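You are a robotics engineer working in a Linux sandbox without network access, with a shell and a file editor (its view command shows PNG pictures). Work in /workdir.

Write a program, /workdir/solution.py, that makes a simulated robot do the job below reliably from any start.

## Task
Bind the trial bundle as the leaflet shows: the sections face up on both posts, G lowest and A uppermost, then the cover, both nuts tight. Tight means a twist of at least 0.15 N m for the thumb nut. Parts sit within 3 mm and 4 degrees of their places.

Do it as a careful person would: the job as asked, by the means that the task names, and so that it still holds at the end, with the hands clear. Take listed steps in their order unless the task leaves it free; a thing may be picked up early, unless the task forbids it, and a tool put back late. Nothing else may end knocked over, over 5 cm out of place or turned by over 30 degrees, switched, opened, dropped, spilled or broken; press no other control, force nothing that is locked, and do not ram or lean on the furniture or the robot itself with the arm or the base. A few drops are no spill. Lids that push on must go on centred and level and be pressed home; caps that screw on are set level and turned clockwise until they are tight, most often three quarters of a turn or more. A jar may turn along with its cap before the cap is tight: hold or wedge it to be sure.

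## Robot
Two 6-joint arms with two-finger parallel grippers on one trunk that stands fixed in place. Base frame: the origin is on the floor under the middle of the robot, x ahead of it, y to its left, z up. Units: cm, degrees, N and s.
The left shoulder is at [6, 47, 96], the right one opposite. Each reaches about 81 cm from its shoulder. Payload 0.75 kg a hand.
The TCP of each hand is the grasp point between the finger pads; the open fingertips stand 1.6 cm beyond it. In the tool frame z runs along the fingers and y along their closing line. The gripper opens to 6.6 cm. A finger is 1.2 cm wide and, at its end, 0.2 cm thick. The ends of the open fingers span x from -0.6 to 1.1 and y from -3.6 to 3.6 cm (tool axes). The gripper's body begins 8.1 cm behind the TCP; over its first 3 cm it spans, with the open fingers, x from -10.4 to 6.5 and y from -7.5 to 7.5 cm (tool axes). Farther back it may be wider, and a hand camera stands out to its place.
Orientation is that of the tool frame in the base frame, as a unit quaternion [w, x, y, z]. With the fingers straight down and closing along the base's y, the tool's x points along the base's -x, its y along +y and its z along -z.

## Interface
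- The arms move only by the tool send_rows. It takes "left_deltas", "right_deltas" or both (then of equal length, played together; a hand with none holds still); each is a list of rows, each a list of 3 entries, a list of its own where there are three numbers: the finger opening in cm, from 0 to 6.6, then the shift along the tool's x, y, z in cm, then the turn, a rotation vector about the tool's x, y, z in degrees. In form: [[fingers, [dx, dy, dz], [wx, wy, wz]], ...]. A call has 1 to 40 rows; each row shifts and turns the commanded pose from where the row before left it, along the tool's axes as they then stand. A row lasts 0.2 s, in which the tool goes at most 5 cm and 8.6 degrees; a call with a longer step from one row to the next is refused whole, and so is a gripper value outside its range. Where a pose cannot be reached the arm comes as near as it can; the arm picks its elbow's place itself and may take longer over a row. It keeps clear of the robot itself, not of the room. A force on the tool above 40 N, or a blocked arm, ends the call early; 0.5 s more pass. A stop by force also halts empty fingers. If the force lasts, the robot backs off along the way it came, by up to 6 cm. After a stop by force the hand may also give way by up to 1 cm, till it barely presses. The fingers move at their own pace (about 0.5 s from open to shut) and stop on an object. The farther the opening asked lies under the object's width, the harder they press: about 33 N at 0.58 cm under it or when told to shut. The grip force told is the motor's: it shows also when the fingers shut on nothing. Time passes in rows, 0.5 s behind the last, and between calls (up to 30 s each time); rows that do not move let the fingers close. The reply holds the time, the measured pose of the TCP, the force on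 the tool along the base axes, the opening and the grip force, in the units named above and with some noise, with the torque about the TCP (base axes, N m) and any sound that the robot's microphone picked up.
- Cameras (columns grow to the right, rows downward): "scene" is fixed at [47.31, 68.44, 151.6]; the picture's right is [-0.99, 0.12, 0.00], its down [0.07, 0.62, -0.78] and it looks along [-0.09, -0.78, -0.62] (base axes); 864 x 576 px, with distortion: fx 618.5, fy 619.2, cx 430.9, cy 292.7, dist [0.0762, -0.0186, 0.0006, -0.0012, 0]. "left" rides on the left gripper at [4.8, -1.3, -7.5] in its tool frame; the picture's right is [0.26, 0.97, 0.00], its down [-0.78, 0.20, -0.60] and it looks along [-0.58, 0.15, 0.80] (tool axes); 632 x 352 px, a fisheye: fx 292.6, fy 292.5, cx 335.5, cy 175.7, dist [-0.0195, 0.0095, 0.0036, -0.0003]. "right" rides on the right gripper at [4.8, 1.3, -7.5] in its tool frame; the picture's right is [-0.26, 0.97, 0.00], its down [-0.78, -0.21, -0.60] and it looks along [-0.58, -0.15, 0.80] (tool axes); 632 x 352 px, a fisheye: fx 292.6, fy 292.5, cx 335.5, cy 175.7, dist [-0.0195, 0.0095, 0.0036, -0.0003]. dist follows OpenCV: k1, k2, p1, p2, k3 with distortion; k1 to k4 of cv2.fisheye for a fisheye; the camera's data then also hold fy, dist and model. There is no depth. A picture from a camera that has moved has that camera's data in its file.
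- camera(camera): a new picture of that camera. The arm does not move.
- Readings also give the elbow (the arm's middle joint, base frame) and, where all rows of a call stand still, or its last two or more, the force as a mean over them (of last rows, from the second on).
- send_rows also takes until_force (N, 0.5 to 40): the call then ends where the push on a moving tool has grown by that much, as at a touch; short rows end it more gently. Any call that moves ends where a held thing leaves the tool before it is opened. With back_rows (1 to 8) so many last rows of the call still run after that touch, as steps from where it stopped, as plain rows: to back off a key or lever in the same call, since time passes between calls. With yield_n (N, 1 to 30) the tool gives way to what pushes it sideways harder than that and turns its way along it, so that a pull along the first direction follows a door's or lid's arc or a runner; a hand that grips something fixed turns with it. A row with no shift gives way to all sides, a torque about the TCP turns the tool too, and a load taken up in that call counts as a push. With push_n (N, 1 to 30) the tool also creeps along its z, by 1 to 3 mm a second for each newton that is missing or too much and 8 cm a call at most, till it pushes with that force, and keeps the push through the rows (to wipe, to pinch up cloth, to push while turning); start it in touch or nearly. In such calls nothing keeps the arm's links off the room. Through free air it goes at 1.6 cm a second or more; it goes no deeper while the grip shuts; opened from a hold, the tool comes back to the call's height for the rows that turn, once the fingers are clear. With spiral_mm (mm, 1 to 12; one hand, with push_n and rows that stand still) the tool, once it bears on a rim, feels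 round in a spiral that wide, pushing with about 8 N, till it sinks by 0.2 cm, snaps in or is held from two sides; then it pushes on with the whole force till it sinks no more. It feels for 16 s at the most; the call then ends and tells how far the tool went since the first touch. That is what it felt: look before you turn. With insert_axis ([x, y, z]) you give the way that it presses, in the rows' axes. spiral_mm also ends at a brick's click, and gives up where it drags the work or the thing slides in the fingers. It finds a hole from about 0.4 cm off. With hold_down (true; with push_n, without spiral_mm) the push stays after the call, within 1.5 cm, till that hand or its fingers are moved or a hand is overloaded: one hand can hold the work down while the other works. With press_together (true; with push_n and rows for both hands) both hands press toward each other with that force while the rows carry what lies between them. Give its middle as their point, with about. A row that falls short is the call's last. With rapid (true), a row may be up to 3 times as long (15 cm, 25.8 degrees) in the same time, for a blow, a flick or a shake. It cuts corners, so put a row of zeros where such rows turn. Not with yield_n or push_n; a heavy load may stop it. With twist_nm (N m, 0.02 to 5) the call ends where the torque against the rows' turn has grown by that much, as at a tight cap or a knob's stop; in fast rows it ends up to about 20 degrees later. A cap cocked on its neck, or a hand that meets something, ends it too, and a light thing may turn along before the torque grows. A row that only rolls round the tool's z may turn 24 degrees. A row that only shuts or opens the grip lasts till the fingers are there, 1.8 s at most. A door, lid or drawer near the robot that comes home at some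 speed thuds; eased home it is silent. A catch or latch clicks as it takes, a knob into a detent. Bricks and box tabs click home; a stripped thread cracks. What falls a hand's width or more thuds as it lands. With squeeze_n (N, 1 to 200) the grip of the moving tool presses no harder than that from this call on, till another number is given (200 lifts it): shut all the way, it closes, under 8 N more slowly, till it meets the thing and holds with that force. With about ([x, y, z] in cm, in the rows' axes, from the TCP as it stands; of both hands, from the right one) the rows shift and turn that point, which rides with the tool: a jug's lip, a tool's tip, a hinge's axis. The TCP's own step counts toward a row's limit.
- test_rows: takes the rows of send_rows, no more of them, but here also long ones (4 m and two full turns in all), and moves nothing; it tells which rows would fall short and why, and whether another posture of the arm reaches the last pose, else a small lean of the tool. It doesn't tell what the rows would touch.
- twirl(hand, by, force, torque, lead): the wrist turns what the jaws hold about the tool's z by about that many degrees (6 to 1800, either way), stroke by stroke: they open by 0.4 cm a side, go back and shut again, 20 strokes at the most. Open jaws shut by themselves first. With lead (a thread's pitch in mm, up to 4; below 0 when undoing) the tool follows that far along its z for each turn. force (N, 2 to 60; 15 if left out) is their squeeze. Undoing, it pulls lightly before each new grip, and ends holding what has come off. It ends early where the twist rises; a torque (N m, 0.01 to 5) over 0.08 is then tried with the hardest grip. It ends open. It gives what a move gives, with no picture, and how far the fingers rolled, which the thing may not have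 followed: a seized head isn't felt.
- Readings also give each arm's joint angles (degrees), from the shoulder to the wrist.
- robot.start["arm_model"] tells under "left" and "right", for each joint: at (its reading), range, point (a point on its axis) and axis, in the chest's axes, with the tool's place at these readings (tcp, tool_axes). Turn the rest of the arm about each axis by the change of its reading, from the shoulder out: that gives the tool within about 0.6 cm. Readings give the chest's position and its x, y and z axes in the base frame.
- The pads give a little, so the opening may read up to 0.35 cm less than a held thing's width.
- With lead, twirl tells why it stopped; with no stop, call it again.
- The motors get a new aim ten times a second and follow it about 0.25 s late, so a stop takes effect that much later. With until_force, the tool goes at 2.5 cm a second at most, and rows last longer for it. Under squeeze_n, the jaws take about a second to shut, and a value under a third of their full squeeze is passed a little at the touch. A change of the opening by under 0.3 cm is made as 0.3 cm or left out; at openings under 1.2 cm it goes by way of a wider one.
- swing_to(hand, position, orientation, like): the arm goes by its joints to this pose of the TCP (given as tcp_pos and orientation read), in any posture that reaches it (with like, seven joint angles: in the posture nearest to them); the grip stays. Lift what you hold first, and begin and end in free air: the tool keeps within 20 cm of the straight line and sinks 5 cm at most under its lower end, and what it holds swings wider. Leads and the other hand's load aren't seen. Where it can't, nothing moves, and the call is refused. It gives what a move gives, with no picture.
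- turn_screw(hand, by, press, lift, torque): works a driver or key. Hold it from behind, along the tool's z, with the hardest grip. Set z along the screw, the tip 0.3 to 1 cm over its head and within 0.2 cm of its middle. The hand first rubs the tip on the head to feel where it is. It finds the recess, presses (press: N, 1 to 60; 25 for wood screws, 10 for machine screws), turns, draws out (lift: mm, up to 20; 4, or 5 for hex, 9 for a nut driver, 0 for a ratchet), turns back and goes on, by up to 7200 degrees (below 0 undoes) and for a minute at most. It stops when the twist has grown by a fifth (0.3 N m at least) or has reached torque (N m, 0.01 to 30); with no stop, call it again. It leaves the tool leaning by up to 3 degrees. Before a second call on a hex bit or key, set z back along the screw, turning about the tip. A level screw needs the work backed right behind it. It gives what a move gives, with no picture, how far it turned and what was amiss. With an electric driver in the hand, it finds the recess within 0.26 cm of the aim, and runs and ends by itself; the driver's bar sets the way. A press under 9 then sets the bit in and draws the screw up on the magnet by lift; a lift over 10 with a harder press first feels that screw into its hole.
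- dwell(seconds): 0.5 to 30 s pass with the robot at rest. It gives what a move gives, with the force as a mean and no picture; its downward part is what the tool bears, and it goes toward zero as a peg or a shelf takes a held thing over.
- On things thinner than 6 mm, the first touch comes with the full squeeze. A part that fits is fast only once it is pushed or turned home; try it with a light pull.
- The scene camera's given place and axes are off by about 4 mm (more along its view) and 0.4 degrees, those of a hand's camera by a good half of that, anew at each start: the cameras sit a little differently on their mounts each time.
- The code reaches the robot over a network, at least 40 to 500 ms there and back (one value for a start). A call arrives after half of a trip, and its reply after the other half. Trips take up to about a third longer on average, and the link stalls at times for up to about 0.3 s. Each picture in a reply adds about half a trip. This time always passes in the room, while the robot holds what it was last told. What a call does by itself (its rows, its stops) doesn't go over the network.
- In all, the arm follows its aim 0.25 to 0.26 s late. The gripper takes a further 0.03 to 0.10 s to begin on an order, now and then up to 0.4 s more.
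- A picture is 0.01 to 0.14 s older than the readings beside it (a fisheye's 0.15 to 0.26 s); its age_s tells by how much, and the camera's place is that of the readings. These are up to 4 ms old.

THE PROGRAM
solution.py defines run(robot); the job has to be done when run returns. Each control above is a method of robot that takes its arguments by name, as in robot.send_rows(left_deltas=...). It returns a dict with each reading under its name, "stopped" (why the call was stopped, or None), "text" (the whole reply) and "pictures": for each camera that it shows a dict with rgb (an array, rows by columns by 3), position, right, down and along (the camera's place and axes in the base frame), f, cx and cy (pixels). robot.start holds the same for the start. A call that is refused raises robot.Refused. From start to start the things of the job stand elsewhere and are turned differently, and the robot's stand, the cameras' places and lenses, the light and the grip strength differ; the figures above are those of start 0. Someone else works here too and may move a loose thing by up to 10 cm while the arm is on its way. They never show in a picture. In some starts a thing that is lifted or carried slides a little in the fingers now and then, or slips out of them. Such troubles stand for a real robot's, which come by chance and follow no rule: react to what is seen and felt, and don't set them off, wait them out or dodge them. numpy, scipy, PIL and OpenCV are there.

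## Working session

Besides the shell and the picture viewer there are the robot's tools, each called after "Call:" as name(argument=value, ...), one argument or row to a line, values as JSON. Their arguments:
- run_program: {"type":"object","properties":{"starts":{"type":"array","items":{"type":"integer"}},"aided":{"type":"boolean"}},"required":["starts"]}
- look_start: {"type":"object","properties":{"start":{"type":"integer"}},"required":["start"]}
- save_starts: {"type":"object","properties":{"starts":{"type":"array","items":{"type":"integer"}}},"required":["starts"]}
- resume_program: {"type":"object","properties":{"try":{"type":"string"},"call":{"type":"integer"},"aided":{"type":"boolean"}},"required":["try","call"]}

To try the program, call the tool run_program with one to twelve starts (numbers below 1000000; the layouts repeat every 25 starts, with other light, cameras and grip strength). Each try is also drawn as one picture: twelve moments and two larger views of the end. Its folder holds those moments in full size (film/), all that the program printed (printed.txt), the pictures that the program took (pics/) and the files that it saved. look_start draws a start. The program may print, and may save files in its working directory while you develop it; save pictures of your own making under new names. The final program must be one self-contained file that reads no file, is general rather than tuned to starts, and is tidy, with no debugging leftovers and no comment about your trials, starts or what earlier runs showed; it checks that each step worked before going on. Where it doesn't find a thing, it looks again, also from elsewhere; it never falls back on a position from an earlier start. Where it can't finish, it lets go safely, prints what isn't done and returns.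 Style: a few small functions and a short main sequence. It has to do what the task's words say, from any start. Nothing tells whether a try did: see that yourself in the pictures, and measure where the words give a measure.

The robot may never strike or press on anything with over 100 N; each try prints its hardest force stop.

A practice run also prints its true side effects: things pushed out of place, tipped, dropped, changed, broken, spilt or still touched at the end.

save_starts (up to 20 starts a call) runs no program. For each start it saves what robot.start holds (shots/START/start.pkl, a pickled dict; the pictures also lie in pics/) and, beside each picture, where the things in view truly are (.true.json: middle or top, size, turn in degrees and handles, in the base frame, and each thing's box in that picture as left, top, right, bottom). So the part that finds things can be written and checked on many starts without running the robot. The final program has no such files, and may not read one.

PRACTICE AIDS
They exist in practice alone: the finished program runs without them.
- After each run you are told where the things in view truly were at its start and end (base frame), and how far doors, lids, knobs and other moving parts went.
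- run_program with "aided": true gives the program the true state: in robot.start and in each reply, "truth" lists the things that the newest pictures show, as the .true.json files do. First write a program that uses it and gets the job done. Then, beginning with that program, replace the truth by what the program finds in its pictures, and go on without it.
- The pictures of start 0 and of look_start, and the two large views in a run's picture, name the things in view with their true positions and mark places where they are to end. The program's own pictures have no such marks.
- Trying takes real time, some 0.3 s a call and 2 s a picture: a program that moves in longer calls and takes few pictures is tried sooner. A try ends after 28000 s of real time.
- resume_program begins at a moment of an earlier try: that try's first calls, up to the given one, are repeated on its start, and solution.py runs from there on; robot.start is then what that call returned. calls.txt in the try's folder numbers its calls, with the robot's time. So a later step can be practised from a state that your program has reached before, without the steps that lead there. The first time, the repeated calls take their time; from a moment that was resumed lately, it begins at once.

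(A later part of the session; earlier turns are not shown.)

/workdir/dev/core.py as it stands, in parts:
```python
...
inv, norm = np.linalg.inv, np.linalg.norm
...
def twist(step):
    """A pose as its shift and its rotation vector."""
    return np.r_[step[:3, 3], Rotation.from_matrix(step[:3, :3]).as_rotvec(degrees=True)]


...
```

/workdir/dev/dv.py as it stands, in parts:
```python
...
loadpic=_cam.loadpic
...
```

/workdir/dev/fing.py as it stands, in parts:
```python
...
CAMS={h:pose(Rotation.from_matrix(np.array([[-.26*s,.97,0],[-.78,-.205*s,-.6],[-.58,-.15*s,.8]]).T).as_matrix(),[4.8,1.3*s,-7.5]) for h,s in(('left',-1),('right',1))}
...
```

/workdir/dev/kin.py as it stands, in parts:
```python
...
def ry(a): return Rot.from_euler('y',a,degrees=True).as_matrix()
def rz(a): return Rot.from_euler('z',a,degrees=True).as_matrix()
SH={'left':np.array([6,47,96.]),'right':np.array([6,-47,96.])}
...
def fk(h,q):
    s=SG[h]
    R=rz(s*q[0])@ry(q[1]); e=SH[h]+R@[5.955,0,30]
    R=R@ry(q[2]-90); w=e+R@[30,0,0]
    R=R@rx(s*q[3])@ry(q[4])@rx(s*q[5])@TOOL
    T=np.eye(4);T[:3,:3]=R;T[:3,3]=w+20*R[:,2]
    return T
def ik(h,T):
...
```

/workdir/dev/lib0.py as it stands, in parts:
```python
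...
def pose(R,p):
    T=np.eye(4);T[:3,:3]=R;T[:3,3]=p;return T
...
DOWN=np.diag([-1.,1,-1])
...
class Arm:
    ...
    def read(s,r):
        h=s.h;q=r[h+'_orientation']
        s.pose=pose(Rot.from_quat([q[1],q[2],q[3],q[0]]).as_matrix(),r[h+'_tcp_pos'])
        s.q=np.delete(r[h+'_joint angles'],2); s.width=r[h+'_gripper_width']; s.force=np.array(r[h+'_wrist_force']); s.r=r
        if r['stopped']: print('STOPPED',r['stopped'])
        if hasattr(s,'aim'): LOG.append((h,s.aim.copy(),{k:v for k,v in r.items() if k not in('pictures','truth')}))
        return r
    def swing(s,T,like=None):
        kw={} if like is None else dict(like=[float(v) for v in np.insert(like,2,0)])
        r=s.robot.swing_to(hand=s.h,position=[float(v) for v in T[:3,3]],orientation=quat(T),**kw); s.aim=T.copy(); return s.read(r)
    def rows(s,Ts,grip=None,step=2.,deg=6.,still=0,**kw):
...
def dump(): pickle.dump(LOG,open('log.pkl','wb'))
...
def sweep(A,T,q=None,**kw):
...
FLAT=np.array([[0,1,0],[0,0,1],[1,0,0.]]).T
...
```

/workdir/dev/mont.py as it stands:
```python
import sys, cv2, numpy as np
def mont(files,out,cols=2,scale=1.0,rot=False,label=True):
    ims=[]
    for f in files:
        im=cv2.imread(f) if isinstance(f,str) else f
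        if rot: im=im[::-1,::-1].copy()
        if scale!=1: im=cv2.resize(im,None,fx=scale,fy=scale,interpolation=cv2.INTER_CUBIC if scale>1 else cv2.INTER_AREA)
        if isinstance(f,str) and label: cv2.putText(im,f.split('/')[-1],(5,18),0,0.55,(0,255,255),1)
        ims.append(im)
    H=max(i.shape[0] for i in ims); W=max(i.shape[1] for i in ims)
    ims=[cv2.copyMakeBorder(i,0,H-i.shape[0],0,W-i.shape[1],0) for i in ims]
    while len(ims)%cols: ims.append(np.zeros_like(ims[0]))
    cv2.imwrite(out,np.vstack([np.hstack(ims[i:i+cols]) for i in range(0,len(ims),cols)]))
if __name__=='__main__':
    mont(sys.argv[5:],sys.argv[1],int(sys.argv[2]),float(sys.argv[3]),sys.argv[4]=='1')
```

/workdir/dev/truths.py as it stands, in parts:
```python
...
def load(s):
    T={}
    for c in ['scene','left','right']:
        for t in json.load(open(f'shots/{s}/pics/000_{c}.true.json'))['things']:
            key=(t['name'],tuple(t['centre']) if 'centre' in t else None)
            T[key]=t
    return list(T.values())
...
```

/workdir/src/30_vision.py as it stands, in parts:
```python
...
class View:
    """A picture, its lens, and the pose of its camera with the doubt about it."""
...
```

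```bash
cd /workdir; cat > dev/err1.py <<'E'
from dv import *
import kin
from fing import CAMS
P,poses=pickle.load(open('/workdir/geo2.pkl','rb'))
for s in (4,12,2):
    log=pickle.load(open(f'/workdir/runs/008_start{s}/log.pkl','rb'))
    names=sorted(n for n in poses if f'start{s}/' in n)
    pics=[e for e in log if e[0]=='pic']
    for n in names:
        if 'scene' in n: continue
        h='left' if 'left' in n else 'right'
        told=View(loadpic(n),1).pose; T=told@inv(CAMS[h]); Tt=poses[n]@inv(CAMS[h])
        q=[q for q in kin.ik(h,T) if q[4]>0][0]; qt=kin.ik(h,Tt); qt=min(qt,key=lambda a:abs(a-q).max()) if qt else q*np.nan
        print(s,h,np.round(q),'dq',qt-q,'dp',Tt[:3,3]-T[:3,3])
log=pickle.load(open(f'/workdir/runs/008_start4/log.pkl','rb'))
for e in log:
    if e[0]=='right':
        h=e[0];r=e[2];q=np.delete(r[h+'_joint angles'],2); qa=min(kin.ik(h,e[1]),key=lambda a:abs(a-q).max()); print(np.round(q),q-qa)
print(r)
E
python dev/err1.py
```

```text
4 right [ 44.  14.  78.   1. 103.  17.] dq [ 0.44  0.66 -1.47 -1.73  1.16  1.07] dp [ 0.36 -0.06  0.31]
4 right [ 42.   2. 110.  -2.  68.   9.] dq [ 0.51  0.13 -0.73 -1.67  0.99  1.02] dp [ 0.21 -0.13  0.3 ]
4 right [35. 24. 85.  2. 78.  8.] dq [ 0.51 -0.21  0.01 -1.78  0.21  1.  ] dp [ 0.07 -0.22  0.15]
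4 right [ 29.  17.  90.  -4.  79. -48.] dq [ 0.54  0.21 -0.66 -1.88  0.69  1.16] dp [ 0.23 -0.17  0.24]
4 right [ 44.  17.  78.   1. 103.  16.] dq [ 0.54  0.75 -1.55 -1.79  1.19  1.23] dp [ 0.36 -0.    0.27]
4 right [ 47.  18.  57.  -0. 103. -35.] dq [ 0.16  1.1  -2.49 -1.55  1.72  0.78] dp [ 0.43 -0.12  0.42]
4 right [ 18.  10.  67.   3. 104.  72.] dq [-0.01 -0.38  0.33 -1.25 -0.18  0.76] dp [ 0.03 -0.44  0.07]
4 right [ 45.  14.  77.   1. 104.  17.] dq [ 0.54  0.72 -1.5  -1.77  1.16  1.19] dp [ 0.33 -0.01  0.28]
4 left [43. 54. 31. 55. 76. 46.] dq [-0.79 -3.44  6.12  3.16 -3.01 -5.99] dp [0.31 0.42 1.06]
4 left [48. 53. 37. 47. 64. 43.] dq [-0.71 -2.94  5.33  3.64 -3.29 -5.84] dp [0.34 0.36 0.93]
4 left [51. 52. 26. 20. 92.  0.] dq [-1.   -2.58  4.13  2.81 -3.05 -4.34] dp [ 0.18 -0.01  0.88]
4 left [42. 53. 30. 55. 76. 46.] dq [-0.83 -3.37  6.01  3.15 -2.97 -5.93] dp [0.35 0.43 1.06]
12 right [ 54.  15.  76.   4. 103.  26.] dq [-2.33 -0.73  0.36  4.68  0.74 -2.27] dp [-0.25 -0.29  0.57]
12 right [ 53.   2. 109.  -2.  68.  21.] dq [-2.99 -0.63 -0.09  5.4   1.23 -3.01] dp [-0.17 -0.32  0.44]
12 right [44. 22. 86.  4. 78. 16.] dq [-2.49 -0.8   0.81  5.06  0.26 -2.67] dp [-0.12 -0.32  0.42]
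12 right [ 39.  14.  93.  -2.  79. -39.] dq [-2.85  0.09 -0.56  5.51  0.97 -2.83] dp [ 0.01 -0.09  0.24]
12 right [ 53.  14.  77.   4. 103.  26.] dq [-2.16 -0.37 -0.19  4.6   1.09 -1.93] dp [-0.25 -0.15  0.6 ]
12 right [ 54.  32.  33.   0. 112. -28.] dq [ 0.22  0.07 -0.31  2.66  0.48 -0.04] dp [-0.92  0.52  0.11]
12 right [33. -8. 89.  5. 99. 87.] dq [-0.91 -0.69  0.03  3.8   1.06 -0.9 ] dp [-0.9   0.37  0.5 ]
12 right [ 53.  14.  77.   4. 103.  26.] dq [-2.24 -0.6   0.09  4.62  0.93 -2.08] dp [-0.25 -0.23  0.62]
12 left [46. 49. 29. 35. 97. 18.] dq [ 0.21  1.23 -2.64 -0.41  0.36  2.27] dp [ 0.22 -0.35  0.08]
12 left [53. 49. 36. 25. 85. 19.] dq [ 0.1   0.65 -1.29 -0.4  -0.14  1.67] dp [ 0.25 -0.29  0.02]
12 left [ 59.  29.  63.  -0.  78. -17.] dq [ 0.36  0.09 -0.23 -0.28 -0.83  1.65] dp [-0.01 -0.45  0.1 ]
12 left [46. 50. 27. 35. 98. 18.] dq [ 0.2   0.64 -1.38 -0.42 -0.29  1.88] dp [ 0.18 -0.33  0.03]
2 right [ 36.  32.  49.   0. 114.   8.] dq [ 1.08  1.65 -1.77 -3.4   1.38 -1.49] dp [ 0.29 -0.05 -0.4 ]
2 right [32. 16. 90. -1. 73. -1.] dq [ 1.11  1.66 -1.62 -3.38  1.34 -1.47] dp [ 0.43 -0.07 -0.4 ]
2 right [29. 42. 52.  2. 93.  2.] dq [ 0.93  1.19 -0.98 -3.21  0.73 -1.79] dp [ 0.17 -0.22 -0.59]
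2 right [ 23.  36.  59.  -3.  91. -55.] dq [ 1.24  1.13 -0.72 -3.52  0.58 -1.21] dp [ 0.14 -0.09 -0.52]
2 right [ 36.  34.  49.  -0. 114.   8.] dq [ 1.03  1.79 -2.07 -3.37  1.6  -1.53] dp [ 0.31 -0.06 -0.37]
2 right [ 48.  31.  39.   1. 110. -33.] dq [ 0.79  2.17 -2.77 -3.15  1.75 -1.83] dp [ 0.49  0.02 -0.48]
2 right [ 34.   1.  78.   5. 101.  88.] dq [ 0.52  0.92 -0.52 -3.02  0.6  -2.33] dp [ 0.54 -0.49 -0.37]
2 right [ 36.  32.  48.   0. 114.   9.] dq [ 1.02  1.59 -1.64 -3.36  1.26 -1.57] dp [ 0.31 -0.08 -0.43]
2 left [38. 54. 39. 69. 51. 67.] dq [-2.36 -1.2   0.73  5.8   1.74  1.46] dp [1.2  1.63 2.34]
2 left [42. 67. 17. 54. 56. 65.] dq [-2.72 -3.12  5.73  8.45  0.61 -2.13] dp [1.08 1.73 1.7 ]
2 left [37. 64. 16. 54. 80. 34.] dq [-3.04 -1.48  2.67  7.31  1.66 -0.41] dp [0.86 1.8  2.01]
2 left [38. 56. 38. 69. 50. 68.] dq [-2.57 -1.15  1.13  6.58  1.8   0.75] dp [1.39 1.74 2.2 ]
[-44.   3.  75.  -0. 104. -44.] [-0.02 -0.11  0.52 -0.15 -0.21 -0.04]
[-15. -19.  95.  -0.  90.  -0.] [ 0.2  0.7 -0.3 -0.5  0.5 -0.3]
[ 36. -20.  95.  -1.  90.  36.] [ 1.1  0.2  0.4 -1.3 -0.4  0.9]
[ 44.  14.  79.   1. 103.  17.] [ 0.19 -0.02  1.21 -1.08 -0.54  0.41]
[ 42.   2. 110.  -2.  68.   9.] [ 0.46  2.2  -0.16 -0.79  0.19  0.55]
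[35. 24. 86.  2. 78.  8.] [ 0.34 -0.12  1.33 -1.08 -0.78  0.49]
[ 29.  17.  90.  -4.  80. -48.] [ 0.49  2.17  0.06 -0.91 -0.37  0.89]
[ 44.  16.  78.   1. 103.  16.] [ 0.09  2.38  0.81 -0.88 -0.34 -0.29]
[ 47.  18.  57.  -0. 103. -35.] [ 0.62  0.33  0.68 -1.04  0.07  0.75]
[ 18.  10.  68.   3. 104.  72.] [ 0.96  2.2  -0.67 -1.17 -0.16  0.22]
[ 45.  14.  78.   1. 103.  17.] [ 0.39 -0.12  0.11 -0.88 -0.04  0.81]
[ 36. -19.  95.  -1.  90.  36.] [ 1.4  1.4  0.1 -1.   0.2  0.6]
[-14. -19.  95.  -1.  90.   1.] [ 1.1  0.7  0.4 -0.9 -0.4  0.8]
{'stopped': None, 'text': "clock: 60.8\nleft_tcp_pos: [34.59, 54.88, 114.14]\nleft_orientation: [0.12, -0.132, 0.984, 0.008]\nleft_wrist_force: [3.9, 0.5, 2.7]\nleft_torque: [0.01, 0.22, 0.0]\nleft_gripper_width: 6.6\nleft_grasp_force: 0.1\nleft_joint angles: [-16.3, -19.1, 0.0, 95.1, 1.3, 90.2, -0.9]\nleft_elbow: [2.01, 45.77, 126.29]\nright_tcp_pos: [34.81, -54.47, 114.15]\nright_orientation: [0.123, 0.128, 0.984, -0.022]\nright_wrist_force: [4.1, 0.6, 1.8]\nright_torque: [-0.02, 0.04, 0.01]\nright_gripper_width: 6.6\nright_grasp_force: 0.1\nright_joint angles: [-13.9, -19.3, 0.0, 95.4, -0.9, 89.6, 0.8]\nright_elbow: [1.88, -46.0, 126.3]\nright joints allow a turn about the tool's z of: [170.0, -170.0]\nchest position: [0.0, 0.01, 95.99]\nchest axes: [[1.0, 0.0, 0.0], [0.0, 1.0, 0.0], [0.0, 0.0, 1.0]]", 'clock': 60.8, 'left_tcp_pos': [34.59, 54.88, 114.14], 'left_orientation': [0.12, -0.132, 0.984, 0.008], 'left_wrist_force': [3.9, 0.5, 2.7], 'left_torque': [0.01, 0.22, 0.0], 'left_gripper_width': 6.6, 'left_grasp_force': 0.1, 'left_joint angles': [-16.3, -19.1, 0.0, 95.1, 1.3, 90.2, -0.9], 'left_elbow': [2.01, 45.77, 126.29], 'right_tcp_pos': [34.81, -54.47, 114.15], 'right_orientation': [0.123, 0.128, 0.984, -0.022], 'right_wrist_force':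 [4.1, 0.6, 1.8], 'right_torque': [-0.02, 0.04, 0.01], 'right_gripper_width': 6.6, 'right_grasp_force': 0.1, 'right_joint angles': [-13.9, -19.3, 0.0, 95.4, -0.9, 89.6, 0.8], 'right_elbow': [1.88, -46.0, 126.3], "right joints allow a turn about the tool's z of": [170.0, -170.0], 'chest position': [0.0, 0.01, 95.99], 'chest axes': [[1.0, 0.0, 0.0], [0.0, 1.0, 0.0], [0.0, 0.0, 1.0]]}
```

```bash
cd /workdir; cat > dev/err2.py <<'E'
from dv import *
import kin
from fing import CAMS
P,poses=pickle.load(open('/workdir/geo2.pkl','rb'))
def jac(h,q):
    T=kin.fk(h,q); return np.array([twist(inv(T)@kin.fk(h,q+d*.01))/.01 for d in np.eye(6)]).T
def grav(h,q):
    def U(q):
        T=kin.fk(h,q); w=T[:3,3]-20*T[:3,2]; e=kin.SH[h]+kin.ry(q[1])@[5.955,0,30]
        return 9.81*(.8*e[2]+.5*w[2]+.7*(w+9*T[:3,2]-1*T[:3,0])[2])/100
    return np.array([(U(q-d*.01)-U(q))/np.radians(.01) for d in np.eye(6)])
for s in (4,12,2):
  for h in ('right','left'):
    A=[];Y=[];Q=[]
    for n in sorted(n for n in poses if f'start{s}/' in n and h in n):
        told=View(loadpic(n),1).pose; T=told@inv(CAMS[h]); Tt=poses[n]@inv(CAMS[h])
        q=[q for q in kin.ik(h,T) if q[4]>0][0]; J=jac(h,q)
        A.append(np.c_[J,np.eye(6),J*grav(h,q)]); Y.append(twist(inv(T)@Tt)); Q.append(q)
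    pr=np.r_[[2]*6,.15,.15,.15,.25,.25,.25,[.1,.1,.1,1,1,1]]; w=1/np.array([.1,.1,.1,.2,.2,.2])
    M=np.concatenate([a*w[:,None] for a in A]); y=np.concatenate([v*w for v in Y]); x=np.linalg.solve(M.T@M+np.diag(pr**-2.),M.T@y)
    print(s,h,x[:6],x[6:12],x[12:])
    for a,v,q in zip(A,Y,Q): print('   ',np.round(q),v,'res',v-a@x)
E
python dev/err2.py
```

```text
4 right [ 0.5   0.23 -0.13 -1.77  0.09  1.11] [-0.03 -0.04 -0.25 -0.07  0.23  0.02] [ 0.   -0.02 -0.02  0.03 -0.02 -0.02]
    [ 44.  14.  78.   1. 103.  17.] [-0.2  -0.24 -0.36  1.82 -0.21  1.06] res [-0.05  0.05 -0.09  0.1   0.07  0.01]
    [ 42.   2. 110.  -2.  68.   9.] [-0.1  -0.23 -0.29  1.6   0.11 -0.09] res [ 0.04  0.06 -0.03  0.05  0.1  -0.04]
    [35. 24. 85.  2. 78.  8.] [ 0.05 -0.23 -0.15  1.79 -0.26  0.13] res [ 0.16  0.03  0.1   0.08 -0.25 -0.13]
    [ 29.  17.  90.  -4.  79. -48.] [ 0.15 -0.25 -0.23  1.15  1.54  0.34] res [ 0.04  0.02  0.06  0.01 -0.02  0.03]
    [ 44.  17.  78.   1. 103.  16.] [-0.22 -0.19 -0.34  1.94 -0.17  1.15] res [-0.07  0.1  -0.07  0.2   0.09  0.09]
    [ 47.  18.  57.  -0. 103. -35.] [ 0.05 -0.45 -0.41  1.05  1.11  1.02] res [-0.01 -0.21 -0.15 -0.28 -0.11 -0.01]
    [ 18.  10.  67.   3. 104.  72.] [-0.36 -0.24 -0.09  0.15 -1.22  1.07] res [-0.08 -0.16  0.14 -0.37  0.18  0.01]
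    [ 45.  14.  77.   1. 104.  17.] [-0.21 -0.18 -0.33  1.89 -0.2   1.1 ] res [-0.05  0.11 -0.07  0.18  0.08  0.04]
4 left [-0.61 -0.97  1.03  2.46 -1.48 -3.44] [ 0.12  0.33 -0.18  0.28 -0.23  0.05] [-0.   -0.    0.02  0.32 -0.11 -0.12]
    [43. 54. 31. 55. 76. 46.] [ 0.2  -0.6  -0.99  3.15 -0.06  2.59] res [ 0.03  0.09 -0.04  0.01  0.03  0.05]
    [48. 53. 37. 47. 64. 43.] [-0.06 -0.53 -0.91  3.1  -0.34  2.12] res [ 0.01  0.08  0.03  0.15 -0.01  0.09]
    [51. 52. 26. 20. 92.  0.] [-0.27 -0.16 -0.84  2.56 -2.04  2.87] res [ 0.02 -0.09 -0.02 -0.02 -0.2  -0.11]
    [42. 53. 30. 55. 76. 46.] [ 0.16 -0.62 -1.01  3.16 -0.06  2.56] res [-0.01  0.07 -0.06  0.03  0.03  0.01]
12 right [-1.44 -0.65  0.01  4.48  0.86 -1.3 ] [-0.12 -0.33 -0.06 -0.24 -0.14 -0.02] [ 0.    0.04 -0.01  0.38 -0.17 -0.  ]
    [ 54.  15.  76.   4. 103.  26.] [ 0.48 -0.17 -0.46 -4.58  2.27 -1.15] res [-0.   -0.19 -0.06 -0.27  0.02 -0.17]
    [ 53.   2. 109.  -2.  68.  21.] [ 0.3  -0.19 -0.45 -4.56  2.08  1.91] res [-0.05 -0.29 -0.12 -0.58  0.38  0.12]
    [44. 22. 86.  4. 78. 16.] [ 0.29 -0.22 -0.39 -5.02  1.36  0.88] res [ 0.05 -0.27  0.04 -0.55 -0.13 -0.16]
    [ 39.  14.  93.  -2.  79. -39.] [ 0.12 -0.02 -0.23 -4.65 -3.35  1.02] res [ 0.31 -0.31  0.08 -0.6  -0.72  0.04]
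    [ 53.  14.  77.   4. 103.  26.] [ 0.43 -0.04 -0.51 -4.41  2.35 -0.98] res [-0.06 -0.07 -0.11 -0.08  0.14 -0.01]
    [ 54.  32.  33.   0. 112. -28.] [-0.39  0.97 -0.11 -2.28 -0.95 -1.3 ] res [-0.49  0.94  0.27  1.76  0.71  0.3 ]
    [33. -8. 89.  5. 99. 87.] [ 0.88 -0.49 -0.44  0.07  3.74 -0.73] res [ 0.19  0.18 -0.03  0.34 -0.54 -0.06]
    [ 53.  14.  77.   4. 103.  26.] [ 0.47 -0.11 -0.52 -4.48  2.29 -1.02] res [-0.01 -0.14 -0.11 -0.17  0.05 -0.08]
12 left [ 0.15 -0.08 -0.05 -0.13 -0.83  1.4 ] [-0.1  -0.05 -0.05 -0.11 -0.02 -0.02] [ 0.    0.01  0.    0.58 -0.03  0.02]
    [46. 49. 29. 35. 97. 18.] [-0.38 -0.19  0.01 -0.23 -0.8  -1.35] res [-0.02 -0.04 -0.04 -0.06  0.04 -0.02]
    [53. 49. 36. 25. 85. 19.] [-0.37 -0.1   0.04 -0.1  -0.76 -1.27] res [-0.03  0.09  0.01 -0.01  0.07 -0.01]
    [ 59.  29.  63.  -0.  78. -17.] [-0.44 -0.12 -0.04 -0.47 -0.88 -1.23] res [-0.02 -0.06  0.01 -0.   -0.07  0.01]
    [46. 50. 27. 35. 98. 18.] [-0.34 -0.16  0.05 -0.16 -0.89 -1.34] res [ 0.03 -0.01 -0.    0.   -0.05  0.  ]
2 right [ 1.    1.19 -0.83 -3.27  0.77 -1.56] [-0.12 -0.02 -0.02  0.04  0.18 -0.02] [-0.   -0.01 -0.01 -0.05 -0.3  -0.01]
    [ 36.  32.  49.   0. 114.   8.] [-0.33 -0.17  0.34  3.51  0.77 -1.1 ] res [ 0.02  0.07 -0.04  0.11  0.03  0.11]
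    [32. 16. 90. -1. 73. -1.] [-0.31 -0.29  0.41  3.19  1.42 -3.55] res [-0.06  0.06  0.03  0.07  0.21  0.01]
    [29. 42. 52.  2. 93.  2.] [-0.12 -0.29  0.57  3.35  0.85 -2.53] res [ 0.05 -0.02  0.02 -0.11 -0.22 -0.13]
    [ 23.  36.  59.  -3.  91. -55.] [ 0.01 -0.18  0.51  1.36  3.51 -2.37] res [-0.01  0.06  0.08  0.15  0.02  0.14]
    [ 36.  34.  49.  -0. 114.   8.] [-0.34 -0.19  0.29  3.51  0.86 -1.1 ] res [ 0.01  0.05 -0.07  0.08  0.1   0.12]
    [ 48.  31.  39.   1. 110. -33.] [-0.08 -0.48  0.48  1.8   2.6  -1.49] res [ 0.02 -0.2  -0.02 -0.25 -0.1  -0.03]
    [ 34.   1.  78.   5. 101.  88.] [-0.74  0.14  0.31  1.19 -2.9  -2.24] res [-0.09 -0.06  0.01 -0.08  0.09 -0.3 ]
    [ 36.  32.  48.   0. 114.   9.] [-0.34 -0.2   0.36  3.45  0.72 -1.13] res [ 0.01  0.04 -0.01  0.06 -0.    0.07]
2 left [-2.84 -0.78 -0.14  6.18  2.57  1.06] [ 0.03  0.2   0.03  0.28 -0.08 -0.02] [ 0.    0.02 -0.01 -0.63  0.07  0.08]
    [38. 54. 39. 69. 51. 67.] [ 0.75 -2.02 -2.22  2.28  3.91 -5.32] res [ 0.23 -0.03  0.08 -0.2  -0.42  0.16]
    [42. 67. 17. 54. 56. 65.] [-0.37 -1.33 -2.27  2.37  4.12 -5.48] res [-0.04  0.06  0.01  0.12  0.24 -0.08]
    [37. 64. 16. 54. 80. 34.] [-0.09 -0.67 -2.75  5.36  3.34 -3.26] res [-0.17  0.08 -0.06  0.31  0.27 -0.09]
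    [38. 56. 38. 69. 50. 68.] [ 0.52 -2.05 -2.31  2.4   4.24 -5.59] res [ 0.   -0.03 -0.01 -0.05 -0.13  0.  ]
```

```bash
cd /workdir; cat > solution.py <<'E'
import sys; sys.path.insert(0,'/workdir/dev')
from lib0 import *
OUT=[]
def run(robot):
    try: main(robot)
    finally: pickle.dump(OUT,open('log.pkl','wb'))
def rec(A,tag,qa):
    q=min(ik(A.h,A.pose),key=lambda q:abs(q-A.q).max()); OUT.append((tag,qa.copy(),A.q.copy(),q,A.force.copy(),np.array(A.r[A.h+'_torque']),A.r['clock']))
def main(robot):
    R=Arm(robot,'right')
    R.swing(pose(DOWN,[38,-50,112]))
    for name,T in (('down',pose(rz(30)@DOWN,[45,-22,100])),('flat',pose(ry(10)@FLAT,[42,-20,98]))):
        sweep(R,T); q0=min(ik('right',T),key=lambda q:abs(q-R.q).max()); rec(R,name,q0)
        robot.dwell(seconds=3); R.read(robot.dwell(seconds=.5)); rec(R,name+'dwell',q0)
        step=np.array([.2,.4,.3,.3,.3,.3]); q=q0.copy()
        for s in [1]*8+[-1]*12+[1]*9+[4,-8,8,-8,7,-7,6,-6,5,-5]:
            q=q+s*step; R.rows([fk('right',q)]); rec(R,name,q)
        R.read(robot.dwell(seconds=10)); rec(R,name+'dwell',q)
    print(R.r['text'])
E
cat > dev/id1.py <<'E'
import pickle,sys,numpy as np
np.set_printoptions(precision=2,suppress=True,linewidth=200,floatmode='fixed',sign=' ')
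O=pickle.load(open(sys.argv[1]+'/log.pkl','rb')); last=None
for tag,qa,qr,q,f,t,c in O:
    if last is None or tag[:4]!=last[0][:4]: last=(tag,qa,q); print(tag,qa,qr-q)
    print(tag[4:].ljust(5),round(c,1),'da',(qa-last[1])[1].round(1),'dq',q-last[2],'q-a',q-qa,np.round(f,0).astype(int)); last=(tag,qa,q)
E
```

```text
(no output)
```

Call:
run_program(
  starts=[4,12],
)

```text
start 4: the program ran to its end; ended at 113 s after 87 calls; force stops 0; side effects: none; picture: runs/009_start4/film.png
truly, at the start (base frame, cm): costs section middle [44.4, 4.7, 83.5], turned -145.0 degrees; exhibits section middle [52.2, -45.3, 83.5], turned -35.0 degrees; letters section middle [38.1, 13.7, 83.5], turned -145.0 degrees; reports section middle [45.9, -54.3, 83.5], turned -35.0 degrees; statements section middle [47.6, 0.2, 83.5], turned -145.0 degrees; orders section middle [49.1, -49.8, 83.5], turned -35.0 degrees; pleadings section middle [41.3, 9.2, 83.5], turned -145.0 degrees; front cover middle [42.7, -58.8, 83.1], turned -35.0 degrees; thumb nut middle [31.6, -11.5, 74.6], turned -71.0 degrees; thumb nut middle [29.5, -24.7, 74.6], turned 165.0 degrees; paper sorter middle [42.8, 7.0, 76.5], turned -55.0 degrees; paper sorter middle [47.5, -52.0, 76.5], turned -125.0 degrees; back board middle [43.5, -20.0, 82.7], turned -90.0 degrees
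truly, at the end (base frame, cm): costs section middle [44.4, 4.7, 83.5], turned -145.0 degrees; exhibits section middle [52.2, -45.3, 83.5], turned -35.0 degrees; letters section middle [38.1, 13.7, 83.5], turned -145.0 degrees; reports section middle [45.9, -54.3, 83.5], turned -35.0 degrees; statements section middle [47.6, 0.2, 83.5], turned -145.0 degrees; orders section middle [49.1, -49.8, 83.5], turned -35.0 degrees; pleadings section middle [41.3, 9.2, 83.5], turned -145.0 degrees; front cover middle [42.7, -58.8, 83.1], turned -35.0 degrees; thumb nut middle [31.6, -11.5, 74.6], turned -71.0 degrees; thumb nut middle [29.5, -24.7, 74.6], turned 165.0 degrees; back board middle [43.5, -20.0, 82.7], turned -90.0 degrees; paper sorter middle [42.8, 7.0, 76.5], turned -55.0 degrees; leaflet middle [73.8, -21.6, 87.3], turned -87.0 degrees; paper sorter middle [47.5, -52.0, 76.5], turned -125.0 degrees
clock: 113.4
left_tcp_pos: [32.68, 13.66, 100.62]
left_orientation: [-0.004, 0.0, 1.0, 0.005]
left_wrist_force: [-2.8, 2.7, -1.5]
left_mean force: [-2.04, 2.59, -1.67]
left_torque: [-0.15, -0.1, 0.0]
left_gripper_width: 6.6
left_grasp_force: 0.0
left_joint angles: [51.3, 14.2, 0.0, 81.6, 0.0, 85.0, 51.3]
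left_elbow: [14.21, 36.68, 123.61]
right_tcp_pos: [41.65, -20.34, 95.66]
right_orientation: [0.458, 0.541, 0.556, 0.434]
right_wrist_force: [-1.0, 0.0, -4.8]
right_mean force: [-1.2, -0.31, -4.63]
right_torque: [-0.03, -0.09, -0.17]
right_gripper_width: 6.6
right_grasp_force: 0.1
right_joint angles: [59.1, 14.3, 0.0, 128.3, -107.5, 62.6, -128.6]
right_elbow: [12.8, -35.69, 123.59]
chest position: [0.0, 0.01, 95.99]
chest axes: [[1.0, 0.0, 0.0], [0.0, 1.0, 0.0], [0.0, 0.0, 1.0]]

start 12: the program ran to its end; ended at 143 s after 87 calls; force stops 0; side effects: none; picture: runs/009_start12/film.png
truly, at the start (base frame, cm): costs section middle [43.0, 12.0, 83.5], turned -180.0 degrees; exhibits section middle [35.1, -39.5, 83.5], turned 25.0 degrees; letters section middle [43.0, 23.0, 83.5], turned -180.0 degrees; reports section middle [39.7, -49.5, 83.5], turned 25.0 degrees; statements section middle [43.1, 6.5, 83.5], turned -180.0 degrees; orders section middle [37.4, -44.5, 83.5], turned 25.0 degrees; pleadings section middle [43.0, 17.5, 83.5], turned -180.0 degrees; front cover middle [42.0, -54.5, 83.1], turned 25.0 degrees; thumb nut middle [26.7, -26.8, 74.6], turned 46.0 degrees; thumb nut middle [18.3, -4.2, 74.6], turned -104.0 degrees; back board middle [38.5, -15.0, 82.7], turned -90.0 degrees; paper sorter middle [43.0, 14.8, 76.5], turned -90.0 degrees; leaflet middle [69.0, -15.8, 87.3], turned -85.0 degrees
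truly, at the end (base frame, cm): costs section middle [43.0, 12.0, 83.5], turned -180.0 degrees; exhibits section middle [35.1, -39.5, 83.5], turned 25.0 degrees; letters section middle [43.0, 23.0, 83.5], turned -180.0 degrees; reports section middle [39.7, -49.5, 83.5], turned 25.0 degrees; statements section middle [43.1, 6.5, 83.5], turned -180.0 degrees; orders section middle [37.4, -44.5, 83.5], turned 25.0 degrees; pleadings section middle [43.0, 17.5, 83.5], turned -180.0 degrees; front cover middle [42.0, -54.5, 83.1], turned 25.0 degrees; thumb nut middle [18.3, -4.2, 74.6], turned -104.0 degrees; back board middle [38.5, -15.0, 82.7], turned -90.0 degrees; paper sorter middle [43.0, 14.8, 76.5], turned -90.0 degrees; leaflet middle [69.0, -15.8, 87.3], turned -85.0 degrees; paper sorter middle [38.6, -47.0, 76.5], turned -65.0 degrees
clock: 142.7
left_tcp_pos: [43.21, 25.36, 100.61]
left_orientation: [-0.005, 0.0, 1.0, 0.004]
left_wrist_force: [-0.9, 0.4, -0.5]
left_mean force: [-1.18, 0.55, -0.51]
left_torque: [-0.07, -0.02, -0.02]
left_gripper_width: 6.61
left_grasp_force: 0.1
left_joint angles: [30.2, 14.9, 0.0, 80.6, -0.1, 85.3, 30.1]
left_elbow: [17.61, 40.21, 123.49]
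right_tcp_pos: [41.58, -20.43, 95.76]
right_orientation: [0.459, 0.541, 0.555, 0.434]
right_wrist_force: [-2.2, 0.8, -4.4]
right_mean force: [-1.23, 0.23, -5.0]
right_torque: [-0.01, -0.11, -0.14]
right_gripper_width: 6.61
right_grasp_force: 0.1
right_joint angles: [59.2, 14.1, 0.0, 128.5, -107.4, 62.7, -128.7]
right_elbow: [12.7, -35.81, 123.71]
chest position: [0.0, -0.01, 96.02]
chest axes: [[1.0, 0.0, 0.0], [0.0, 1.0, 0.0], [0.0, 0.0, 1.0]]
```

```bash
cd /workdir; python dev/id1.py runs/009_start4; python dev/id1.py runs/009_start12 | tail -16
```

```text
down [ 32.66  21.16  72.34   0.00  86.50   2.66] [-0.02 -0.02  0.05 -0.01 -0.03  0.01]
      4.4 da 0.0 dq [ 0.00  0.00  0.00  0.00  0.00  0.00] q-a [-0.24 -0.04  1.41  0.01 -0.17 -0.37] [-8 -5 -2]
dwell 9.2 da 0.0 dq [ 0.05  0.14 -0.11  0.00 -0.04  0.05] q-a [-0.19  0.10  1.30  0.01 -0.21 -0.32] [-8 -5 -2]
      10.0 da 0.4 dq [ 0.39  0.29  0.05 -0.03 -0.09  0.39] q-a [ 0.01 -0.00  1.05 -0.32 -0.60 -0.22] [-4 -3  1]
      10.8 da 0.4 dq [ 0.11  0.79 -0.22  0.36  0.88  0.52] q-a [-0.09  0.39  0.53 -0.25 -0.02  0.00] [-9 -7 -3]
      11.7 da 0.4 dq [ 0.08  0.11  0.11  0.44 -0.00  0.18] q-a [-0.21  0.10  0.34 -0.11 -0.32 -0.11] [ 0  0  2]
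      12.5 da 0.4 dq [ 0.20  0.50 -0.03  0.33  0.14  0.03] q-a [-0.21  0.20  0.02 -0.08 -0.48 -0.38] [ 1  1  1]
      13.3 da 0.4 dq [ 0.34  0.67 -0.15  0.32  0.70  0.32] q-a [-0.06  0.47 -0.43 -0.06 -0.08 -0.36] [ 0  0  2]
      14.2 da 0.4 dq [ 0.23  0.24  0.45  0.09  0.14  0.80] q-a [-0.03  0.30 -0.28 -0.27 -0.24  0.14] [ 1  1  2]
      15.0 da 0.4 dq [ 0.10  0.38  0.23  0.34  0.37 -0.08] q-a [-0.14  0.28 -0.35 -0.22 -0.17 -0.24] [ 1  1  3]
      15.9 da 0.4 dq [ 0.30  0.17  0.67  0.24  0.05  0.34] q-a [-0.04  0.05  0.02 -0.29 -0.42 -0.20] [ 1  0  3]
      16.7 da -0.4 dq [-0.02  0.07 -0.07  0.07  0.22 -0.03] q-a [ 0.13  0.52  0.25  0.09  0.10  0.07] [-4 -2 -1]
      17.5 da -0.4 dq [-0.16 -0.12  0.12 -0.32 -0.13 -0.25] q-a [ 0.17  0.80  0.66  0.07  0.27  0.13] [-7 -3 -3]
      18.4 da -0.4 dq [-0.13  0.03 -0.17 -0.30 -0.36  0.04] q-a [ 0.24  1.23  0.80  0.06  0.21  0.47] [-4 -2 -2]
      19.2 da -0.4 dq [-0.21  0.08 -0.34 -0.31 -0.13 -0.65] q-a [ 0.24  1.71  0.76  0.05  0.38  0.12] [-3 -2 -3]
      20.0 da -0.4 dq [-0.16 -0.03 -0.10 -0.27 -0.62 -0.11] q-a [ 0.28  2.07  0.95  0.07  0.06  0.31] [ 0  1 -2]
      20.9 da -0.4 dq [-0.41  0.03 -0.33  0.03 -0.20 -0.42] q-a [ 0.06  2.50  0.93  0.40  0.16  0.19] [ 0  0 -4]
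      21.7 da -0.4 dq [ 0.02 -0.39 -0.33 -0.74 -0.36 -0.38] q-a [ 0.28  2.51  0.89 -0.03  0.09  0.11] [ 2  2 -3]
      22.5 da -0.4 dq [-0.29 -0.16 -0.53 -0.12  0.00 -0.27] q-a [ 0.20  2.75  0.66  0.14  0.40  0.14] [-1  0 -4]
      23.4 da -0.4 dq [-0.09 -0.72  0.11 -0.46 -0.81  0.09] q-a [ 0.30  2.43  1.07 -0.02 -0.11  0.53] [ 0  0 -4]
      24.2 da -0.4 dq [-0.36 -0.12 -0.55 -0.09  0.09 -0.83] q-a [ 0.14  2.71  0.81  0.20  0.28 -0.00] [ 0  0 -3]
      25.1 da -0.4 dq [-0.15 -0.48 -0.15 -0.31 -0.35 -0.13] q-a [ 0.19  2.63  0.96  0.19  0.23  0.17] [ 0  0 -4]
      25.9 da -0.4 dq [-0.30 -0.46 -0.37 -0.34 -0.27 -0.27] q-a [ 0.10  2.57  0.89  0.15  0.26  0.19] [ 1  1 -3]
      26.7 da 0.4 dq [ 0.09 -0.16  0.06 -0.21 -0.20  0.11] q-a [-0.01  2.01  0.65 -0.36 -0.24  0.00] [ 1 -1 -3]
      27.6 da 0.4 dq [ 0.08 -0.03  0.03  0.57  0.30  0.03] q-a [-0.14  1.58  0.38 -0.08 -0.24 -0.26] [ 7  3  2]
      28.4 da 0.4 dq [ 0.29  0.07  0.08  0.07  0.07  0.64] q-a [-0.05  1.26  0.16 -0.32 -0.46  0.08] [ 6  4  2]
      29.2 da 0.4 dq [ 0.12 -0.06  0.19  0.46  0.57  0.08] q-a [-0.13  0.80  0.05 -0.16 -0.20 -0.14] [ 2 -1  1]
      30.1 da 0.4 dq [ 0.24  0.13  0.13  0.29  0.25  0.22] q-a [-0.09  0.53 -0.13 -0.17 -0.24 -0.21] [ 2  1  2]
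      30.9 da 0.4 dq [ 0.06 -0.05  0.38  0.36  0.40  0.04] q-a [-0.22  0.08 -0.04 -0.11 -0.14 -0.47] [ 1  1  3]
      31.8 da 0.4 dq [ 0.22  0.45  0.36  0.34  0.17  0.77] q-a [-0.20  0.13  0.01 -0.07 -0.28  0.00] [ 0 -1  2]
      32.6 da 0.4 dq [ 0.28  0.52  0.06  0.30  0.29  0.12] q-a [-0.12  0.25 -0.23 -0.07 -0.29 -0.18] [ 1  0  2]
      33.4 da 0.4 dq [ 0.19  0.25  0.55  0.38  0.28  0.15] q-a [-0.13  0.10  0.03  0.01 -0.31 -0.33] [ 2  1  3]
      34.5 da 1.6 dq [ 0.84  1.86  0.91  1.09  1.36  1.24] q-a [-0.10  0.35 -0.26 -0.10 -0.15 -0.29] [ 0  0  2]
      35.7 da -3.2 dq [-1.43 -0.70 -1.48 -2.10 -1.86 -2.12] q-a [ 0.07  2.85  0.65  0.20  0.39 -0.01] [ 1  0 -3]
      37.0 da 3.2 dq [ 1.34  0.45  1.73  1.99  1.53  2.28] q-a [-0.19  0.11 -0.02 -0.21 -0.48 -0.13] [ 1 -1  2]
      38.2 da -3.2 dq [-1.28 -0.70 -1.44 -2.02 -1.69 -2.22] q-a [ 0.13  2.61  0.94  0.17  0.24  0.05] [ 0 -1 -4]
      39.2 da 2.8 dq [ 1.28  0.31  0.89  1.69  1.77  1.93] q-a [ 0.01  0.12 -0.27 -0.24 -0.10 -0.12] [ 1  1  2]
      40.3 da -2.8 dq [-1.04 -0.26 -1.08 -1.84 -1.45 -1.43] q-a [ 0.37  2.66  0.75  0.02  0.55  0.55] [ 0  0 -4]
      41.3 da 2.4 dq [ 0.69 -0.16  0.86  1.70  1.17  0.99] q-a [-0.14  0.10 -0.19 -0.08 -0.08 -0.26] [ 1  1  2]
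      42.3 da -2.4 dq [-0.90 -0.11 -1.04 -1.46 -1.04 -1.22] q-a [ 0.15  2.39  0.57  0.26  0.68  0.32] [ 0 -1 -3]
      43.4 da 2.0 dq [ 0.68 -0.01  0.54  1.14  0.80  1.15] q-a [-0.16  0.38 -0.39 -0.10 -0.02 -0.03] [ 1  0  2]
      44.4 da -2.0 dq [-0.45  0.02 -0.09 -1.39 -1.29 -1.14] q-a [ 0.39  2.40  1.02  0.01  0.19  0.33] [-1  0 -3]
dwell 55.0 da 0.0 dq [-0.02  0.02 -0.07 -0.00  0.05 -0.02] q-a [ 0.37  2.42  0.95  0.01  0.24  0.30] [-2  0 -3]
flat [  58.87   11.71  127.44 -107.85   62.34 -129.21] [-0.00  0.01 -0.00 -0.06 -0.03 -0.01]
      62.7 da 0.0 dq [ 0.00  0.00  0.00  0.00  0.00  0.00] q-a [-0.07  2.08 -0.24  0.41  0.19  0.62] [ 4  7 -5]
dwell 67.5 da 0.0 dq [ 0.13  0.07  0.04 -0.17  0.10 -0.40] q-a [ 0.06  2.15 -0.20  0.24  0.29  0.22] [ 3  5 -4]
      68.3 da 0.4 dq [ 0.18 -0.01  0.15  0.15 -0.02  0.13] q-a [ 0.04  1.74 -0.35  0.09 -0.03  0.05] [ 3  4 -2]
      69.1 da 0.4 dq [ 0.01 -0.03  0.49  0.30 -0.10  0.38] q-a [-0.15  1.30 -0.16  0.09 -0.42  0.13] [ 3  4 -2]
      70.0 da 0.4 dq [ 0.06  0.01  0.30  0.08  0.11  0.25] q-a [-0.29  0.91 -0.16 -0.13 -0.62  0.08] [ 2  4  0]
      70.8 da 0.4 dq [ 0.30  0.07  0.13  0.55  0.50  0.26] q-a [-0.19  0.58 -0.33  0.12 -0.42  0.04] [ 2  3  2]
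      71.6 da 0.4 dq [ 0.36 -0.06  0.51  0.20  0.40  0.49] q-a [-0.03  0.12 -0.12  0.01 -0.32  0.23] [ 1  1  2]
      72.5 da 0.4 dq [ 0.38  0.51  0.12  0.57  0.62 -0.15] q-a [ 0.16  0.24 -0.30  0.28  0.00 -0.22] [ 1  1  3]
      73.4 da 0.4 dq [ 0.08  0.18  0.57  0.04  0.03  0.88] q-a [ 0.04  0.01 -0.03  0.02 -0.27  0.36] [ 1  1  4]
      74.3 da 0.4 dq [ 0.24  0.34  0.05  0.88  0.30 -0.22] q-a [ 0.08 -0.05 -0.28  0.60 -0.27 -0.16] [ 2  1  2]
      75.2 da -0.4 dq [-0.02  0.05 -0.06 -0.36 -0.01 -0.17] q-a [ 0.26  0.40 -0.04  0.53  0.01 -0.02] [ 0  1  2]
      76.0 da -0.4 dq [-0.42 -0.05  0.15 -0.53 -0.57 -0.27] q-a [ 0.04  0.76  0.41  0.31 -0.25  0.01] [ 0  1 -1]
      76.9 da -0.4 dq [-0.09 -0.01 -0.08 -0.29 -0.09 -0.34] q-a [ 0.15  1.14  0.63  0.32 -0.04 -0.03] [-2 -1 -1]
      77.7 da -0.4 dq [-0.15  0.01  0.09 -0.46 -0.16  0.05] q-a [ 0.19  1.55  1.02  0.15  0.09  0.33] [-2 -1 -4]
      78.5 da -0.4 dq [-0.31 -0.01 -0.32 -0.39 -0.38 -0.49] q-a [ 0.08  1.93  1.00  0.07  0.02  0.13] [-1  0 -6]
      79.4 da -0.4 dq [-0.03 -0.31 -0.32 -0.12 -0.19 -0.05] q-a [ 0.25  2.02  0.98  0.25  0.13  0.38] [-1  0 -6]
      80.3 da -0.4 dq [-0.18 -0.41 -0.59  0.14 -0.44 -1.03] q-a [ 0.28  2.01  0.69  0.69 -0.01 -0.35] [-1  0 -5]
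      81.2 da -0.4 dq [-0.25 -0.36 -0.16 -0.70  0.07  0.39] q-a [ 0.22  2.06  0.83  0.29  0.36  0.34] [-1  0 -5]
      82.0 da -0.4 dq [-0.28 -0.42 -0.33 -0.46 -0.51 -0.29] q-a [ 0.15  2.04  0.81  0.13  0.15  0.35] [-1  1 -5]
      82.8 da -0.4 dq [-0.08 -0.36 -0.39  0.01 -0.42 -0.63] q-a [ 0.27  2.08  0.71  0.44  0.03  0.02] [-2 -1 -5]
      83.7 da -0.4 dq [-0.33 -0.19 -0.23 -0.44 -0.15  0.01] q-a [ 0.13  2.29  0.78  0.30  0.18  0.33] [-1  0 -5]
      84.5 da -0.4 dq [-0.21 -0.48 -0.31 -0.27 -0.51 -0.32] q-a [ 0.13  2.21  0.77  0.33 -0.03  0.31] [-1  0 -5]
      85.3 da 0.4 dq [-0.11 -0.09 -0.05  0.05 -0.06  0.19] q-a [-0.18  1.72  0.41  0.08 -0.39  0.20] [ 2  0 -3]
      86.4 da 0.4 dq [ 0.06  0.04 -0.00  0.21  0.09  0.24] q-a [-0.32  1.35  0.11 -0.02 -0.60  0.14] [ 2  1 -1]
      87.3 da 0.4 dq [ 0.45  0.06  0.04  0.55  0.76  0.17] q-a [-0.08  1.02 -0.15  0.24 -0.14  0.01] [ 1  2  0]
      88.1 da 0.4 dq [ 0.11  0.01  0.25  0.03  0.05  0.34] q-a [-0.17  0.63 -0.20 -0.03 -0.38  0.05] [ 3  2  1]
      89.0 da 0.4 dq [ 0.13  0.13  0.20  0.22  0.38  0.57] q-a [-0.24  0.35 -0.30 -0.11 -0.31  0.33] [ 1  0  3]
      89.8 da 0.4 dq [ 0.24  0.16  0.41  0.32  0.38  0.12] q-a [-0.20  0.11 -0.19 -0.09 -0.23  0.14] [ 1  1  2]
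      90.6 da 0.4 dq [ 0.22  0.46  0.27  0.58  0.20  0.14] q-a [-0.18  0.17 -0.22  0.19 -0.33 -0.01] [ 1 -1  3]
      91.5 da 0.4 dq [ 0.08  0.35  0.25  0.05  0.21  0.35] q-a [-0.29  0.12 -0.26 -0.05 -0.42  0.04] [ 2  1  4]
      92.4 da 0.4 dq [ 0.26  0.46  0.59 -0.06  0.61  0.77] q-a [-0.24  0.18  0.03 -0.41 -0.11  0.51] [ 2  1  2]
      93.2 da 1.6 dq [ 0.76  1.38  0.85  1.58  0.77  0.47] q-a [-0.28 -0.04 -0.32 -0.03 -0.55 -0.22] [ 2  1  3]
      94.3 da -3.2 dq [-1.22 -0.90 -1.35 -2.17 -1.79 -1.93] q-a [ 0.10  2.27  0.73  0.20  0.06  0.25] [-1 -1 -5]
      95.3 da 3.2 dq [ 1.19  1.27  1.23  2.01  1.84  2.32] q-a [-0.31  0.34 -0.45 -0.19 -0.50  0.17] [ 1  1  4]
      96.5 da -3.2 dq [-1.27 -1.35 -1.08 -1.92 -1.74 -2.07] q-a [ 0.02  2.18  0.87  0.29  0.16  0.50] [-2  0 -5]
      97.6 da 2.8 dq [ 1.09  0.87  0.80  1.68  1.58  1.57] q-a [-0.29  0.25 -0.42 -0.14 -0.37 -0.03] [ 1  1  3]
      98.6 da -2.8 dq [-0.89 -0.97 -1.15 -1.19 -1.68 -2.25] q-a [ 0.22  2.08  0.52  0.77  0.06 -0.18] [-2 -1 -5]
      99.7 da 2.4 dq [ 0.66  0.45  0.82  0.98  1.26  1.93] q-a [-0.32  0.13 -0.46 -0.05 -0.48 -0.05] [ 2  1  3]
      100.7 da -2.4 dq [-0.80 -0.26 -0.74 -1.32 -1.25 -1.64] q-a [ 0.08  2.26  0.60  0.44  0.06  0.10] [-2 -1 -5]
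      101.7 da 2.0 dq [ 0.74 -0.02  0.67  0.69  1.13  1.73] q-a [-0.18  0.24 -0.22 -0.38 -0.31  0.33] [ 1  1  3]
      102.8 da -2.0 dq [-0.67 -0.05 -0.58 -0.84 -1.15 -1.47] q-a [ 0.15  2.19  0.69  0.28  0.04  0.36] [-1  0 -5]
dwell 113.4 da 0.0 dq [-0.06 -0.01 -0.02 -0.22 -0.02  0.05] q-a [ 0.09  2.18  0.68  0.06  0.02  0.41] [-1  0 -5]
      113.6 da 0.4 dq [ 0.31  0.06  0.23  0.58  0.38  0.23] q-a [-0.21  0.08 -0.25  0.04 -0.27  0.01] [ 2  0  2]
      114.8 da 0.4 dq [ 0.18  0.35  0.48  0.19  0.10  0.32] q-a [-0.23  0.03 -0.07 -0.06 -0.48  0.03] [ 2  0  3]
      116.0 da 0.4 dq [ 0.26  0.51  0.23  0.72  0.46  0.12] q-a [-0.16  0.13 -0.14  0.36 -0.31 -0.16] [ 1 -2  2]
      117.1 da 0.4 dq [ 0.11  0.46  0.14 -0.08  0.39  0.53] q-a [-0.26  0.20 -0.30 -0.02 -0.23  0.07] [ 1  1  4]
      118.3 da 0.4 dq [ 0.17  0.30  0.42  0.18  0.13  0.12] q-a [-0.29  0.09 -0.19 -0.14 -0.40 -0.11] [ 0  1  3]
      119.6 da 1.6 dq [ 0.68  1.65  1.32  0.73  1.22  1.68] q-a [-0.41  0.14 -0.07 -0.61 -0.37  0.37] [ 2  0  3]
      120.9 da -3.2 dq [-1.10 -1.40 -1.55 -1.48 -2.07 -2.57] q-a [ 0.09  1.94  0.78  0.31 -0.04  0.19] [-1 -1 -5]
      122.3 da 3.2 dq [ 1.31  1.30  1.40  1.97  2.09  2.20] q-a [-0.20  0.04 -0.22 -0.12 -0.35 -0.00] [ 1  0  2]
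      123.7 da -3.2 dq [-1.24 -0.96 -1.66 -1.62 -1.81 -2.36] q-a [ 0.17  2.28  0.52  0.65  0.24  0.04] [-2 -1 -5]
      125.0 da 2.8 dq [ 1.02  0.62  1.55  1.15  1.60  2.61] q-a [-0.21  0.10 -0.03 -0.29 -0.26  0.55] [ 2  1  3]
      126.3 da -2.8 dq [-0.99 -0.44 -1.79 -1.02 -1.69 -2.60] q-a [ 0.21  2.46  0.28  0.79  0.15  0.05] [ 0  0 -5]
      127.7 da 2.4 dq [ 0.74  0.10  1.03  1.12  1.20  1.60] q-a [-0.25  0.16 -0.49  0.11 -0.46 -0.16] [ 1  1  2]
      129.1 da -2.4 dq [-1.01 -0.47 -0.51 -1.82 -1.42 -1.23] q-a [-0.06  2.09  0.80  0.09 -0.07  0.41] [-2  0 -5]
      130.5 da 2.0 dq [ 0.67 -0.06  0.74  1.16  1.03  1.44] q-a [-0.38  0.04  0.04 -0.24 -0.55  0.35] [ 2  1  2]
      131.8 da -2.0 dq [-0.47 -0.17 -0.70 -0.89 -0.97 -1.68] q-a [ 0.14  1.87  0.84  0.36 -0.01  0.17] [-1 -1 -4]
dwell 142.7 da 0.0 dq [ 0.02  0.10  0.01 -0.19  0.22  0.19] q-a [ 0.16  1.97  0.84  0.17  0.21  0.36] [-2  1 -4]
```

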